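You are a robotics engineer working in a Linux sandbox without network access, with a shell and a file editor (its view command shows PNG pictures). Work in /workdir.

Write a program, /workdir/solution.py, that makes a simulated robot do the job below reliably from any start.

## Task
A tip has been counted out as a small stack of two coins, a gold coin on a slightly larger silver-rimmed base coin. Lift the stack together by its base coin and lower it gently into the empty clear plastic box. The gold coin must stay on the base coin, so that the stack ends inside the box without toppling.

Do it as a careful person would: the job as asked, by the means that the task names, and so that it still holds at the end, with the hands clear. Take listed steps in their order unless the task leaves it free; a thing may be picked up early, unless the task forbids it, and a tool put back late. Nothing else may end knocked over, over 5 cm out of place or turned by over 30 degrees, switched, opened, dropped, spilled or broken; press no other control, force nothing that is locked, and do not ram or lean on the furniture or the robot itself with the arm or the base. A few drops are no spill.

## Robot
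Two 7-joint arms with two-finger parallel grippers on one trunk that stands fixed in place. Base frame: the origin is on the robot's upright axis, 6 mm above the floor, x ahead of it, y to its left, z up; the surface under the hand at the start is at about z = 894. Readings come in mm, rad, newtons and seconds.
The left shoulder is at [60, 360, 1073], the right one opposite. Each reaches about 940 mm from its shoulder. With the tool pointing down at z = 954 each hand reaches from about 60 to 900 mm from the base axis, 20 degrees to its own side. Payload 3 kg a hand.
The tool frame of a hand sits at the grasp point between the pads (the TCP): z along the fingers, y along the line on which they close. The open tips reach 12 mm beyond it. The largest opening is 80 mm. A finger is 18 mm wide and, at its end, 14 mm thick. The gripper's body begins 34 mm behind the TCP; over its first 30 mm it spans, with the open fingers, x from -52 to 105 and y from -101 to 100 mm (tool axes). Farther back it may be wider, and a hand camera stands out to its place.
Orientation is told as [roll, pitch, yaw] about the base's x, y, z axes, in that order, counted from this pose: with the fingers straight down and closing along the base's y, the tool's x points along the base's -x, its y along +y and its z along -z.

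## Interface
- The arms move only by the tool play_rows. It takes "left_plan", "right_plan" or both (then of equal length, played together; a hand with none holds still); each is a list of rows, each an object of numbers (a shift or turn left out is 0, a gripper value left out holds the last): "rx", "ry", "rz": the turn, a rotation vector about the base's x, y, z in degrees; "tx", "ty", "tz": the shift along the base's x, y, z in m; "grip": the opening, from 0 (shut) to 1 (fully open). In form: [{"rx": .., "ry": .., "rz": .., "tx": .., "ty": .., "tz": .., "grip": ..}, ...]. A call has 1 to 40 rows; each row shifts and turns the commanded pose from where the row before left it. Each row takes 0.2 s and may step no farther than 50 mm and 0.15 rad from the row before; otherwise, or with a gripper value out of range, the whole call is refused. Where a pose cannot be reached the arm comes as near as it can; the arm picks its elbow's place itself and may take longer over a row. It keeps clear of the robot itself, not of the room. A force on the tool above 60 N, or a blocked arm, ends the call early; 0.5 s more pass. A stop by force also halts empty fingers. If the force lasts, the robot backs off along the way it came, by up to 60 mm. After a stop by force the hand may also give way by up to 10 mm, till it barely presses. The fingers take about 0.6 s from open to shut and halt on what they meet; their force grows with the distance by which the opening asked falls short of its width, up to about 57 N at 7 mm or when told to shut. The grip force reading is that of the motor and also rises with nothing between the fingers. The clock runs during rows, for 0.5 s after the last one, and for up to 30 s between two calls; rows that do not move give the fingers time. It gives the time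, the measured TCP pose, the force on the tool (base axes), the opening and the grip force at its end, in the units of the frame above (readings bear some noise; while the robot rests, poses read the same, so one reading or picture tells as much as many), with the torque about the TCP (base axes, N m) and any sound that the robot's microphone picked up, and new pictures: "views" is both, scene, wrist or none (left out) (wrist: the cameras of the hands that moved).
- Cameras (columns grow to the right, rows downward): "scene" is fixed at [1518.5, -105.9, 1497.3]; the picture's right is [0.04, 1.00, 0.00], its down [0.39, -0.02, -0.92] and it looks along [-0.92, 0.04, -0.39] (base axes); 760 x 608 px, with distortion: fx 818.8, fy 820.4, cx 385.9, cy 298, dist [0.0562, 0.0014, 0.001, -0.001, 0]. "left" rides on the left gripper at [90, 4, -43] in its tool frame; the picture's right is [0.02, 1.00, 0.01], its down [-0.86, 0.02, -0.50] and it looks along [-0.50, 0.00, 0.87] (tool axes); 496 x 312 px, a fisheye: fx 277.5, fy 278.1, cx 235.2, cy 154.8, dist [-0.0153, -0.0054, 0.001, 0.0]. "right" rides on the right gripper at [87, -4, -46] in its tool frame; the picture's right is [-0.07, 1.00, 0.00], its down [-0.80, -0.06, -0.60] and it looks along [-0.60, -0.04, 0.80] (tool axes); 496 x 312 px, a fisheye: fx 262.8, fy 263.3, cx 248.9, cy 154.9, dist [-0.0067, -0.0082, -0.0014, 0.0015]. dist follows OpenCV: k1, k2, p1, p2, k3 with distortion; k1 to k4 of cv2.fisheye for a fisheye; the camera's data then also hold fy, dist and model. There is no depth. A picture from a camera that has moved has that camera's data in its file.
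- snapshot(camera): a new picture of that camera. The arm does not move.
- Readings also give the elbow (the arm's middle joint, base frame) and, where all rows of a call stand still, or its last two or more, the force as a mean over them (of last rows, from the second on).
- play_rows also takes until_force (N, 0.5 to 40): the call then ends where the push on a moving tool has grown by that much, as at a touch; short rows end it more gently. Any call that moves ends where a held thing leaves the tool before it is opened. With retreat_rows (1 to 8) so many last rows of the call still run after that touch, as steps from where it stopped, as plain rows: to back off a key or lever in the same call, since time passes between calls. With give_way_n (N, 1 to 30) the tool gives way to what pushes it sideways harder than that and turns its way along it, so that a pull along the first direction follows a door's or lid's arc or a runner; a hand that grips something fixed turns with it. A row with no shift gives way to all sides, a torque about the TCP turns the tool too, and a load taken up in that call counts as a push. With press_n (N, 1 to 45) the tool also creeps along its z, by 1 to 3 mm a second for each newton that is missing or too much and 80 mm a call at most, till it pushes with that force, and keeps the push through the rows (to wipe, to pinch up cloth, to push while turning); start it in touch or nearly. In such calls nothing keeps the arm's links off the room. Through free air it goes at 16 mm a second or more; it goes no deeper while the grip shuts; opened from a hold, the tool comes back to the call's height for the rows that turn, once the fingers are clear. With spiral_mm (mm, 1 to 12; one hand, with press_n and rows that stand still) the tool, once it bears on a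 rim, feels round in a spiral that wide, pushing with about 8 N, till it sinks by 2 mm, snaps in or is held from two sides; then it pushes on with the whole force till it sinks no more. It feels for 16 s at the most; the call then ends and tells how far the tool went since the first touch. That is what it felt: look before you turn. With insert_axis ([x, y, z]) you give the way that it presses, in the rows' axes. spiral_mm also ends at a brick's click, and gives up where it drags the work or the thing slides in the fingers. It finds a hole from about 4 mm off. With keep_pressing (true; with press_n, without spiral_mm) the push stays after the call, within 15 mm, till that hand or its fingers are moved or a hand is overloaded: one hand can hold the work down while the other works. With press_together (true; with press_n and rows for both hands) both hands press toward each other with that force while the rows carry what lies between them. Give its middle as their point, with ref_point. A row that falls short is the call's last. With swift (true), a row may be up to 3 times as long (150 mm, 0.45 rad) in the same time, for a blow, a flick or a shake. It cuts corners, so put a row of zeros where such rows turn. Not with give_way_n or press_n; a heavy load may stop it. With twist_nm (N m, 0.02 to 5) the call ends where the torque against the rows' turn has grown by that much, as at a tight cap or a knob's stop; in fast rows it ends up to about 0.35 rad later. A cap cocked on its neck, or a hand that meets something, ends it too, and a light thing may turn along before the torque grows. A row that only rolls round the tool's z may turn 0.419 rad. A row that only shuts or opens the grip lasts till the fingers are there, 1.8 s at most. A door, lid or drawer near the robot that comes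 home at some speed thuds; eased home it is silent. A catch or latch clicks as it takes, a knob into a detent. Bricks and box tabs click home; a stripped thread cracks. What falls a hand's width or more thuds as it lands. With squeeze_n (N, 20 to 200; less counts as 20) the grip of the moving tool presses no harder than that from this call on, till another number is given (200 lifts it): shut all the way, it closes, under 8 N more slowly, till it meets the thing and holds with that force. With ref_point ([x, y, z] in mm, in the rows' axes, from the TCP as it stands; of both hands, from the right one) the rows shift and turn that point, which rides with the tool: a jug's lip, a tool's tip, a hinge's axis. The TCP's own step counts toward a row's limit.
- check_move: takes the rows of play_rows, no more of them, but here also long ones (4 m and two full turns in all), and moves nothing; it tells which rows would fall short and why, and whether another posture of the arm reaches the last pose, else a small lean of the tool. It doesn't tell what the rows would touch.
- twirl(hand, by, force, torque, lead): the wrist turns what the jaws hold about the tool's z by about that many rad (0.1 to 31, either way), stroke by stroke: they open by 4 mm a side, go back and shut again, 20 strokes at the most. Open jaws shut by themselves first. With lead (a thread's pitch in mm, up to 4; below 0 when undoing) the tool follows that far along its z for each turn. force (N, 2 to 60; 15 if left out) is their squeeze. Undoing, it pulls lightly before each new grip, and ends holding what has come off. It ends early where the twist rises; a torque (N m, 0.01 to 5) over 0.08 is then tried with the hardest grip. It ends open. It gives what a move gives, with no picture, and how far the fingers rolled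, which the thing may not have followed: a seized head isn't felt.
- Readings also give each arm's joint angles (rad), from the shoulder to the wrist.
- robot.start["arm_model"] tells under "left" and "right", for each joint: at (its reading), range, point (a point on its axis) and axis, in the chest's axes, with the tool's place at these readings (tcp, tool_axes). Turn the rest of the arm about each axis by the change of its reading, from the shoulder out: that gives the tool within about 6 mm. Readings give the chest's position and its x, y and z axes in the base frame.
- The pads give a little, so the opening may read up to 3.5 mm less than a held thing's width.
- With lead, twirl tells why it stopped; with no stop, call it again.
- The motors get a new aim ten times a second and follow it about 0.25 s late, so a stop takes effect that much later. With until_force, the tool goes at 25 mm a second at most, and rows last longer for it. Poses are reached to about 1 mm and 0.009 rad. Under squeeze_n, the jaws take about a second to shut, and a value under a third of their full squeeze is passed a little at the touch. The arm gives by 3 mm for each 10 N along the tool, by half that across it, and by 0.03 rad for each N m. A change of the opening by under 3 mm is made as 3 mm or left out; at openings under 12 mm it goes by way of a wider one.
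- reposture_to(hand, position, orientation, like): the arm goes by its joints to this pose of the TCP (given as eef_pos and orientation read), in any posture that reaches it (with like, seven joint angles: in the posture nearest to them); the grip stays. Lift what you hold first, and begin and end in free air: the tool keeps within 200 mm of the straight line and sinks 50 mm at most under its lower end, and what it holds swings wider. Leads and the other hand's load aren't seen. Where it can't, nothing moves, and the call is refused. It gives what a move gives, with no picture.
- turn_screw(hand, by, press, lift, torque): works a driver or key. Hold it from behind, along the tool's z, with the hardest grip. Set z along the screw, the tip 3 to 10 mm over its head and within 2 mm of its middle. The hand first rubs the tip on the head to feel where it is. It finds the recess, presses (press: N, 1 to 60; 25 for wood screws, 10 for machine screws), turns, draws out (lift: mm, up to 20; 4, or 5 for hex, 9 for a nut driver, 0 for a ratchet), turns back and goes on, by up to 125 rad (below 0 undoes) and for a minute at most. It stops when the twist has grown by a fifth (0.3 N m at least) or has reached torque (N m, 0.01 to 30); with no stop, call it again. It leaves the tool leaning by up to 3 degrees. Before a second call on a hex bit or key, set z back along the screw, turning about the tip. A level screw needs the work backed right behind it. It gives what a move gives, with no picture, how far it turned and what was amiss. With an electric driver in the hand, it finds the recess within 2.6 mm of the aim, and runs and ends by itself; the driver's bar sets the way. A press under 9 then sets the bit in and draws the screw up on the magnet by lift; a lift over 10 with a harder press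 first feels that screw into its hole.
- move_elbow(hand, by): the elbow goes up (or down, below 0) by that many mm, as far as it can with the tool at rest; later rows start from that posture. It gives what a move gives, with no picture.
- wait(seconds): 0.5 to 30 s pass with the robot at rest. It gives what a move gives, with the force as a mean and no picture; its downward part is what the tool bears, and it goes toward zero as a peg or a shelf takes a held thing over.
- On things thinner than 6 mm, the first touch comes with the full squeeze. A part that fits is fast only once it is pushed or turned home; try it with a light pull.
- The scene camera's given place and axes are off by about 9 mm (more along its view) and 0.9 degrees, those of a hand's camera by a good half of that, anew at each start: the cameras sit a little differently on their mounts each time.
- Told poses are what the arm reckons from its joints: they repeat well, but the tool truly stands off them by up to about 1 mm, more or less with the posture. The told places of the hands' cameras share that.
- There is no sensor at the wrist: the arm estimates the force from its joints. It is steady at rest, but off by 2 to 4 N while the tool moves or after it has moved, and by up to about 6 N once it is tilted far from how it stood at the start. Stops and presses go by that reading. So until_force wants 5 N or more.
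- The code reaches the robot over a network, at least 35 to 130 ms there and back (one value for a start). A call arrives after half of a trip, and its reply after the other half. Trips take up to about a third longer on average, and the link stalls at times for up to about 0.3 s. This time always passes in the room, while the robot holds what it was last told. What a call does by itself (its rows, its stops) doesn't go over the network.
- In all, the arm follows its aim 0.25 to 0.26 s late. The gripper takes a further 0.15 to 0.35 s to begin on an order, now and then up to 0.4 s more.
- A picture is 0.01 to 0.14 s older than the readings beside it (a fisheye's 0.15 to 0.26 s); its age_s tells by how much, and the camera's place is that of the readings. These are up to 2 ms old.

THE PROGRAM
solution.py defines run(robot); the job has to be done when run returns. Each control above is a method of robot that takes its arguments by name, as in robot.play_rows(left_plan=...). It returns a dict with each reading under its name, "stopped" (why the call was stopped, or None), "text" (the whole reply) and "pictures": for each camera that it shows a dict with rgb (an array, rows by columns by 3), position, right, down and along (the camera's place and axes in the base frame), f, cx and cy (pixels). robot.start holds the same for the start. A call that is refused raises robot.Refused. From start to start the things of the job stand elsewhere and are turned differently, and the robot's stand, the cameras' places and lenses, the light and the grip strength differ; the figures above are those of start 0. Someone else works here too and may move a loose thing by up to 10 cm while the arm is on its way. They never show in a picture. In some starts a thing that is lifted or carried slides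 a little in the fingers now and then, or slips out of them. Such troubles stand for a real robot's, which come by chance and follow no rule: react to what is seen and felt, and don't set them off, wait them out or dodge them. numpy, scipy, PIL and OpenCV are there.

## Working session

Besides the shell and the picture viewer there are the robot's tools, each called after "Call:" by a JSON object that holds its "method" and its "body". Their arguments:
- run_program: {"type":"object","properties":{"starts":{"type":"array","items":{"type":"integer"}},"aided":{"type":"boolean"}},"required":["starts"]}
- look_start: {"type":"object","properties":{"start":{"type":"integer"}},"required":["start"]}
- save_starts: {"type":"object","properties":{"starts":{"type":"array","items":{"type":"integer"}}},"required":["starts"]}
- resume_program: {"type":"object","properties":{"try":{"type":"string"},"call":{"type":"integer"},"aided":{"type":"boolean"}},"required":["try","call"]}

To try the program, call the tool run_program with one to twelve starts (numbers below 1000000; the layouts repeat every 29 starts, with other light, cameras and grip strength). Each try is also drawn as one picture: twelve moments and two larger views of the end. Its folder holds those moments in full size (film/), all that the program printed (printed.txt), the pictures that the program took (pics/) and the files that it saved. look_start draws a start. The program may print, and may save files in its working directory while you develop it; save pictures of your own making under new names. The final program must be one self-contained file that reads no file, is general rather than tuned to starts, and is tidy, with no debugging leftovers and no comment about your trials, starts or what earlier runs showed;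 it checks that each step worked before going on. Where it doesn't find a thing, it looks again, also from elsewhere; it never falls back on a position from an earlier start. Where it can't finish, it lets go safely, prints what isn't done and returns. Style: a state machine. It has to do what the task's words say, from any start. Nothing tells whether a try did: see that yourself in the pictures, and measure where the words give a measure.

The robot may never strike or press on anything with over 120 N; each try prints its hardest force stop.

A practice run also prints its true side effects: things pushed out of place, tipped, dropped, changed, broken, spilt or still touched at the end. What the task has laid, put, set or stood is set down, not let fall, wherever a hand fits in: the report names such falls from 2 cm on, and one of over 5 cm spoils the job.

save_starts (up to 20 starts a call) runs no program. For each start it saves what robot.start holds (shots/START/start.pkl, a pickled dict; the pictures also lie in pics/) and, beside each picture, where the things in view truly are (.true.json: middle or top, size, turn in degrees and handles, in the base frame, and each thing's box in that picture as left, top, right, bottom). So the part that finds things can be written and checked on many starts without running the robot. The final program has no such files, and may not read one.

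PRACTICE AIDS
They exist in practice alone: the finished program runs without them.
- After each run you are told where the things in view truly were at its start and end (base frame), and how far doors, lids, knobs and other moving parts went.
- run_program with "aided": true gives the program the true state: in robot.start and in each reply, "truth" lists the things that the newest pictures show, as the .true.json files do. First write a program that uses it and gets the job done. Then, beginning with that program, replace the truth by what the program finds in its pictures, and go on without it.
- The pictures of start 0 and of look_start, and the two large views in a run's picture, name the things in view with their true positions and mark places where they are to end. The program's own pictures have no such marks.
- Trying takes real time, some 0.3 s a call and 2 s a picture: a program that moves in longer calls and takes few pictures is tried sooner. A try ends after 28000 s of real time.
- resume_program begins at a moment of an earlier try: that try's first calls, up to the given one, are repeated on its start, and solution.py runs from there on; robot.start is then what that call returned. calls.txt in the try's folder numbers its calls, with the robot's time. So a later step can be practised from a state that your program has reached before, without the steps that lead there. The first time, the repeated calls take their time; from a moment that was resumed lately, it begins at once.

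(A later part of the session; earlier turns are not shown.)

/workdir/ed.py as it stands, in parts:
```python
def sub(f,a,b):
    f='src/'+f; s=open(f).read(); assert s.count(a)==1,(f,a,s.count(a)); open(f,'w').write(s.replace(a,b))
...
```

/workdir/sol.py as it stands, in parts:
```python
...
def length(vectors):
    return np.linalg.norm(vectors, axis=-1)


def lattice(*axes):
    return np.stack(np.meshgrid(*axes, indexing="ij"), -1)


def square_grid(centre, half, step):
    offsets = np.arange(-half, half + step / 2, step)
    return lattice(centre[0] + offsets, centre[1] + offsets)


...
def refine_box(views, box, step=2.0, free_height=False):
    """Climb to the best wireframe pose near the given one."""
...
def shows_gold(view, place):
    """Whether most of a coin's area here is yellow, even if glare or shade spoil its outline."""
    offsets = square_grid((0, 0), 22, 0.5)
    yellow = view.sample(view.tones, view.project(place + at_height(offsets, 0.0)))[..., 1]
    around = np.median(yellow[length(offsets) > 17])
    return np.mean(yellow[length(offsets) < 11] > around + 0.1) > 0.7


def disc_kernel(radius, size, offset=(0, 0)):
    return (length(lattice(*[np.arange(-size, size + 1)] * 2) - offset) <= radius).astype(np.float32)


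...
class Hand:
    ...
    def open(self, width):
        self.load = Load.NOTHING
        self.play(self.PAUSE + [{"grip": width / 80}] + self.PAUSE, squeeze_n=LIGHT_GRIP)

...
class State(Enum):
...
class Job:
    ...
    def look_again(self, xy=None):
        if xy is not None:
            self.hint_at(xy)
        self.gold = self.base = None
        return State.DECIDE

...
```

```bash
cd /workdir && cat src/d_coin.py src/e_plan.py; grep -n "open(\|pickle\|truth\|print" solution.py
```

```text
# --------------------------------------------------------- finding the coins

@dataclass
class Disc:
    """A round yellow patch: the gold coin, or the middle of the base coin."""
    view: View
    place: np.ndarray
    pixel: np.ndarray
    radius: float
    roundness: float        # the share of the outline that lies on the circle
    level: float            # the yellowness at the outline
    glare: bool

    @property
    def xy(self):
        return self.place[:2]


@dataclass
class Coin:
    """A coin's top, as worked out from several sightings."""
    place: np.ndarray
    sightings: list

    @property
    def xy(self):
        return self.place[:2]

    def outlines(self):
        """The sightings measured anew, at the coin's place and with the corrected camera."""
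        discs = [measure_disc(disc.view, self.xy, self.place[2]) for disc in self.sightings]
        return [disc for disc in discs if disc]

    def has_radius(self, radius):
        radii = [disc.radius for disc in self.outlines()]
        return bool(radii) and -1.9 < np.median(radii) - radius < 1.0

    def base_offset(self):
        """From this gold coin to the base coin, if that shows under or beside it; else None."""
        offsets = [core_offset(disc) for disc in self.outlines()]
        shown = [offset for offset in offsets if offset is not None]
        return np.median(shown, 0) if 2 * len(shown) > len(offsets) else None


def fit_circle(points, tolerance):
    """Centre, radius and share of points of the circle that most of an outline lies on."""
    def through(chosen):
        a, b, c = np.linalg.lstsq(at_height(2 * chosen, 1.0), (chosen ** 2).sum(1), rcond=None)[0]
        return np.array([a, b]), np.sqrt(max(c + a * a + b * b, 0))

    def near(centre, radius):
        return np.abs(length(points - centre) - radius) < tolerance

    count = len(points)
    triples = [(n + gap * np.arange(3)) % count
               for gap in (count // 3, count // 5) for n in range(0, count, 2)]
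    inliers = max((near(*through(points[triple])) for triple in triples), key=np.sum)
    centre, radius = through(points[inliers])
    return centre, radius, near(centre, radius).mean()


def measure_disc(view, xy, z):
    """The round yellow patch about this place, or None."""
    origin = view.pose()[0]
    slant = (xy - origin[:2]) / (origin[2] - z)
    pixel_size = length(at_height(xy, z) - origin) / view.picture["f"]
    spokes = heading(np.arange(48) * np.pi / 24)
    radii = np.arange(0, 22, 0.2)
    for _ in range(3):
        pixels = view.project(at_height(xy + spokes[:, None] * radii[:, None], z))
        if not view.shows(pixels[:, radii < GOLD_RADIUS], 1).all():
            return None
        brightness, yellow, _ = np.moveaxis(view.sample(view.tones, pixels), -1, 0)
        inside, around = yellow[:, radii < 8], np.median(yellow[:, radii > 17])
        contrast = np.median(inside) - around
        if contrast < 0.12:
            return None
        level = around + contrast / 2
        beyond = (yellow < level) & (radii > 6)
        beyond[:, -1] = True
        reach = radii[beyond.argmax(1)] - np.abs(spokes @ slant) * GOLD_THICK / 2
        shift, radius, roundness = fit_circle(spokes * reach[:, None], 0.4 + 0.4 * pixel_size)
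        if not 7 < radius < 15.5:
            return None
        xy = xy + shift
    shade = np.percentile(view.tones[..., 0], 75) - np.median(brightness[:, radii > 17])
    if roundness < 0.5 or shade > 1.0:
        return None
    glare = np.percentile(yellow[:, radii < radius - 2.5], 3) < around + 0.6 * contrast
    place = at_height(xy, z)
    return Disc(view, place, view.project(place), radius, roundness, level, glare)


def shows_gold(view, place):
    """Whether most of a coin's area here is yellow, even if glare or shade spoil its outline."""
    offsets = square_grid((0, 0), 22, 0.5)
    yellow = view.sample(view.tones, view.project(place + at_height(offsets, 0.0)))[..., 1]
    around = np.median(yellow[length(offsets) > 17])
    return np.mean(yellow[length(offsets) < 11] > around + 0.1) > 0.7


def disc_kernel(radius, size, offset=(0, 0)):
    return (length(lattice(*[np.arange(-size, size + 1)] * 2) - offset) <= radius).astype(np.float32)


def find_discs(view, centre, half, z):
    """The coin-sized yellow discs within `half` of `centre`, the roundest first."""
    step = 1.5
    grid = square_grid(centre, half + 20, step)
    pixels = view.project(at_height(grid, z))
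    yellow = view.sample(view.tones, pixels)[..., 1]
    kernel = disc_kernel(8 / step, 6)
    soft = blurred(yellow, 1.5)
    ring = [np.roll(soft, np.round(spoke * 18 / step).astype(int), (0, 1))
            for spoke in heading(np.arange(12) * np.pi / 6)]
    score = cv2.filter2D(yellow, -1, kernel / kernel.sum()) - np.sort(ring, 0)[-4] - 0.1
    score *= view.shows(pixels) & (np.abs(grid - centre).max(-1) <= half)
    discs = []
    for cell in peaks(score, 9, 25):
        disc = measure_disc(view, grid[cell], z)
        if disc and all(length(disc.xy - other.xy) > 8 for other in discs):
            discs.append(disc)
    return sorted(discs, key=lambda disc: -disc.roundness)


def core_offset(gold):
    """From the gold disc to a base coin's yellow middle that shows near it, or None."""
    step = 0.5
    offsets = square_grid((0, 0), 56, step)
    pixels = gold.view.project(gold.place + at_height(offsets, 0.0))
    yellow = gold.view.sample(gold.view.tones, pixels)[..., 1]
    votes = np.where(yellow > gold.level, 1.0, -1.0) * (length(offsets) > gold.radius + 1.5)
    area = cv2.filter2D(votes, -1, disc_kernel(CORE_RADIUS / step, 20)) * step ** 2
    area *= length(offsets) < 45
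    return offsets[np.unravel_index(area.argmax(), area.shape)] if area.max() > 12 else None


def triangulate(discs, z, z_spread, mount, mount_spread):
    """The coin's place, the camera's mount error and the worst misfit among the sightings."""
    sizes = [length(d.place - d.view.pose()[0]) / d.view.picture["f"] for d in discs]

    def misfits(guess):
        return np.array([(disc.view.project(guess[:3], guess[3:]) - disc.pixel) * size
                         for disc, size in zip(discs, sizes)])

    def residuals(guess):
        priors = np.r_[(guess[2] - z) / z_spread, (guess[3:] - mount) / mount_spread]
        return np.r_[misfits(guess).ravel() / 0.4, priors]

    fit = least_squares(residuals, np.r_[discs[-1].place, mount], x_scale="jac").x
    return fit[:3], fit[3:], length(misfits(fit)).max()


# ---------------------------------------------------- choosing the hand's turn

YAWS = np.radians(np.arange(-170, 171, 2.0))


def body_gap(points, xy, yaw):
    """The level distance of points from the body of a hand that stands at xy."""
    local = turned(points - xy, -yaw)
    return np.min([length(np.maximum(np.abs(local - middle) - half, 0))
                   for middle, half in BODY_PARTS], 0)


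def crowding(views, xy, z):
    """For each of YAWS, the area (cm^2) of what may stand in the body's way at this height."""
    step = 5.0
    grid = square_grid(xy, 140, step)
    taken = clutter(views, at_height(grid, z))
    past_front_edge = np.logical_or.accumulate(~taken, 0)
    overlap = np.maximum(1 - body_gap(grid[taken & past_front_edge], xy, YAWS[:, None]) / 10, 0)
    return overlap.sum(1) * (step / 10) ** 2


def box_gaps(box, xy):
    """For each of YAWS, the gap between the box and the body of a hand beside it."""
    floor = box.floor()
    walls = np.vstack([floor[0], floor[-1], floor[:, 0], floor[:, -1]])
    return body_gap(walls, xy, YAWS[:, None]).min(1)


def finger_gaps(box, xy):
    """For each of YAWS, the gap between the box's walls and the fingers inside it."""
    corners = xy + turned(FINGER_CORNERS, YAWS[:, None])
    return -box.distance(corners).max(1) - BOX_WALL
681:    def open(self, width):
770:            print(f"Not done: the coins are not seen stacked in the box; {self.problem}.")
772:            print("Done: the coins lie stacked in the box.")
859:        hand.open(40 + 2 * length(shift))
890:        hand.open(40)
940:        self.hand.open(30)
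1176:        self.hand.open(36)
1185:        hand.open(24)
1194:            hand.open(24)
```

```bash
cd /workdir && awk 'length>100{print FILENAME": "FNR": "$0}' src/*.py; python - <<'E'
import ast,re
s=open('sol.py').read(); t=ast.parse(s)
names=set()
for n in ast.walk(t):
    if isinstance(n,(ast.FunctionDef,ast.ClassDef)): names.add(n.name)
    if isinstance(n,ast.Name) and isinstance(n.ctx,ast.Store): names.add(n.id)
    if isinstance(n,ast.Attribute) and isinstance(n.ctx,ast.Store): names.add(n.attr)
    if isinstance(n,ast.alias): names.add(n.asname or n.name)
print([n for n in names if len(re.findall(r'\b'+n+r'\b',s,flags=re.I if n.islower() else 0))<2])
E
```

```text
src/d_coin.py: 105:     return (length(lattice(*[np.arange(-size, size + 1)] * 2) - offset) <= radius).astype(np.float32)
src/g_job.py: 172:         return State.GRIP if disc or shows_gold(view, self.gold.place) else self.look_again(self.aim)
src/g_job.py: 217:             self.box = refine_box((view, *self.box.views[-2:]), self.box, step=0.8, free_height=True)
src/g_job.py: 386:             return sum(max((weight / (1 + (length(xy - place) / 50) ** 2) for place, weight in found),
[]
```

```bash
cd /workdir && grep -n "disc_kernel(" src/*.py && python - <<'E'
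from ed import *
sub('src/d_coin.py','''def disc_kernel(radius, size, offset=(0, 0)):
    return (length(lattice(*[np.arange(-size, size + 1)] * 2) - offset) <= radius).astype(np.float32)''','''def disc_kernel(radius, size):
    return (length(square_grid((0, 0), size, 1)) <= radius).astype(np.float32)''')
sub('src/g_job.py','''        return State.GRIP if disc or shows_gold(view, self.gold.place) else self.look_again(self.aim)''','''        still_there = disc or shows_gold(view, self.gold.place)
        return State.GRIP if still_there else self.look_again(self.aim)''')
sub('src/g_job.py','''            self.box = refine_box((view, *self.box.views[-2:]), self.box, step=0.8, free_height=True)''','''            views = [view, *self.box.views[-2:]]
            self.box = refine_box(views, self.box, step=0.8, free_height=True)''')
sub('src/g_job.py','''            return sum(max((weight / (1 + (length(xy - place) / 50) ** 2) for place, weight in found),
                           default=0) for found in finds)''','''            return sum(max((weight / (1 + (length(xy - place) / 50) ** 2)
                            for place, weight in found), default=0) for found in finds)''')
E
sh build.sh && cp sol.py solution.py && python - <<'E'
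import solution as s, numpy as np
for r,n in((8/1.5,6),(9.2/.5,20)):
    old=(s.length(s.lattice(*[np.arange(-n,n+1)]*2))<=r).astype(np.float32)
    print(np.array_equal(old,s.disc_kernel(r,n)))
E
awk 'length>100' solution.py | wc -l; rm -rf src_v16; cp -r src src_v16; md5sum solution.py
```

```text
src/d_coin.py:104:def disc_kernel(radius, size, offset=(0, 0)):
src/d_coin.py:114:    kernel = disc_kernel(8 / step, 6)
src/d_coin.py:135:    area = cv2.filter2D(votes, -1, disc_kernel(CORE_RADIUS / step, 20)) * step ** 2
True
True
4
d6a042f3b20ff84e2d83448a728b59ff  solution.pyTraceback (most recent call last):
  File "<stdin>", line 2, in <module>
  File "/workdir/ed.py", line 2, in sub
    f='src/'+f; s=open(f).read(); assert s.count(a)==1,(f,a,s.count(a)); open(f,'w').write(s.replace(a,b))
                  ~~~~^^^
FileNotFoundError: [Errno 2] No such file or directory: 'src/src/d_coin.py'
```

```bash
cd /workdir && python - <<'E'
from ed import *
sub('d_coin.py','''def disc_kernel(radius, size, offset=(0, 0)):
    return (length(lattice(*[np.arange(-size, size + 1)] * 2) - offset) <= radius).astype(np.float32)''','''def disc_kernel(radius, size):
    return (length(square_grid((0, 0), size, 1)) <= radius).astype(np.float32)''')
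sub('g_job.py','''        return State.GRIP if disc or shows_gold(view, self.gold.place) else self.look_again(self.aim)''','''        still_there = disc or shows_gold(view, self.gold.place)
        return State.GRIP if still_there else self.look_again(self.aim)''')
sub('g_job.py','''            self.box = refine_box((view, *self.box.views[-2:]), self.box, step=0.8, free_height=True)''','''            views = [view, *self.box.views[-2:]]
            self.box = refine_box(views, self.box, step=0.8, free_height=True)''')
sub('g_job.py','''            return sum(max((weight / (1 + (length(xy - place) / 50) ** 2) for place, weight in found),
                           default=0) for found in finds)''','''            return sum(max((weight / (1 + (length(xy - place) / 50) ** 2)
                            for place, weight in found), default=0) for found in finds)''')
E
sh build.sh && cp sol.py solution.py && python - <<'E'
import solution as s, numpy as np
for r,n in((8/1.5,6),(9.2/.5,20)):
    old=(s.length(s.lattice(*[np.arange(-n,n+1)]*2))<=r).astype(np.float32)
    print(np.array_equal(old,s.disc_kernel(r,n)))
E
awk 'length>100' solution.py | wc -l; rm -rf src_v16; cp -r src src_v16; md5sum solution.py
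```

```text
True
True
0
49d45f9f52ab96a7859d511791937e21  solution.py
```

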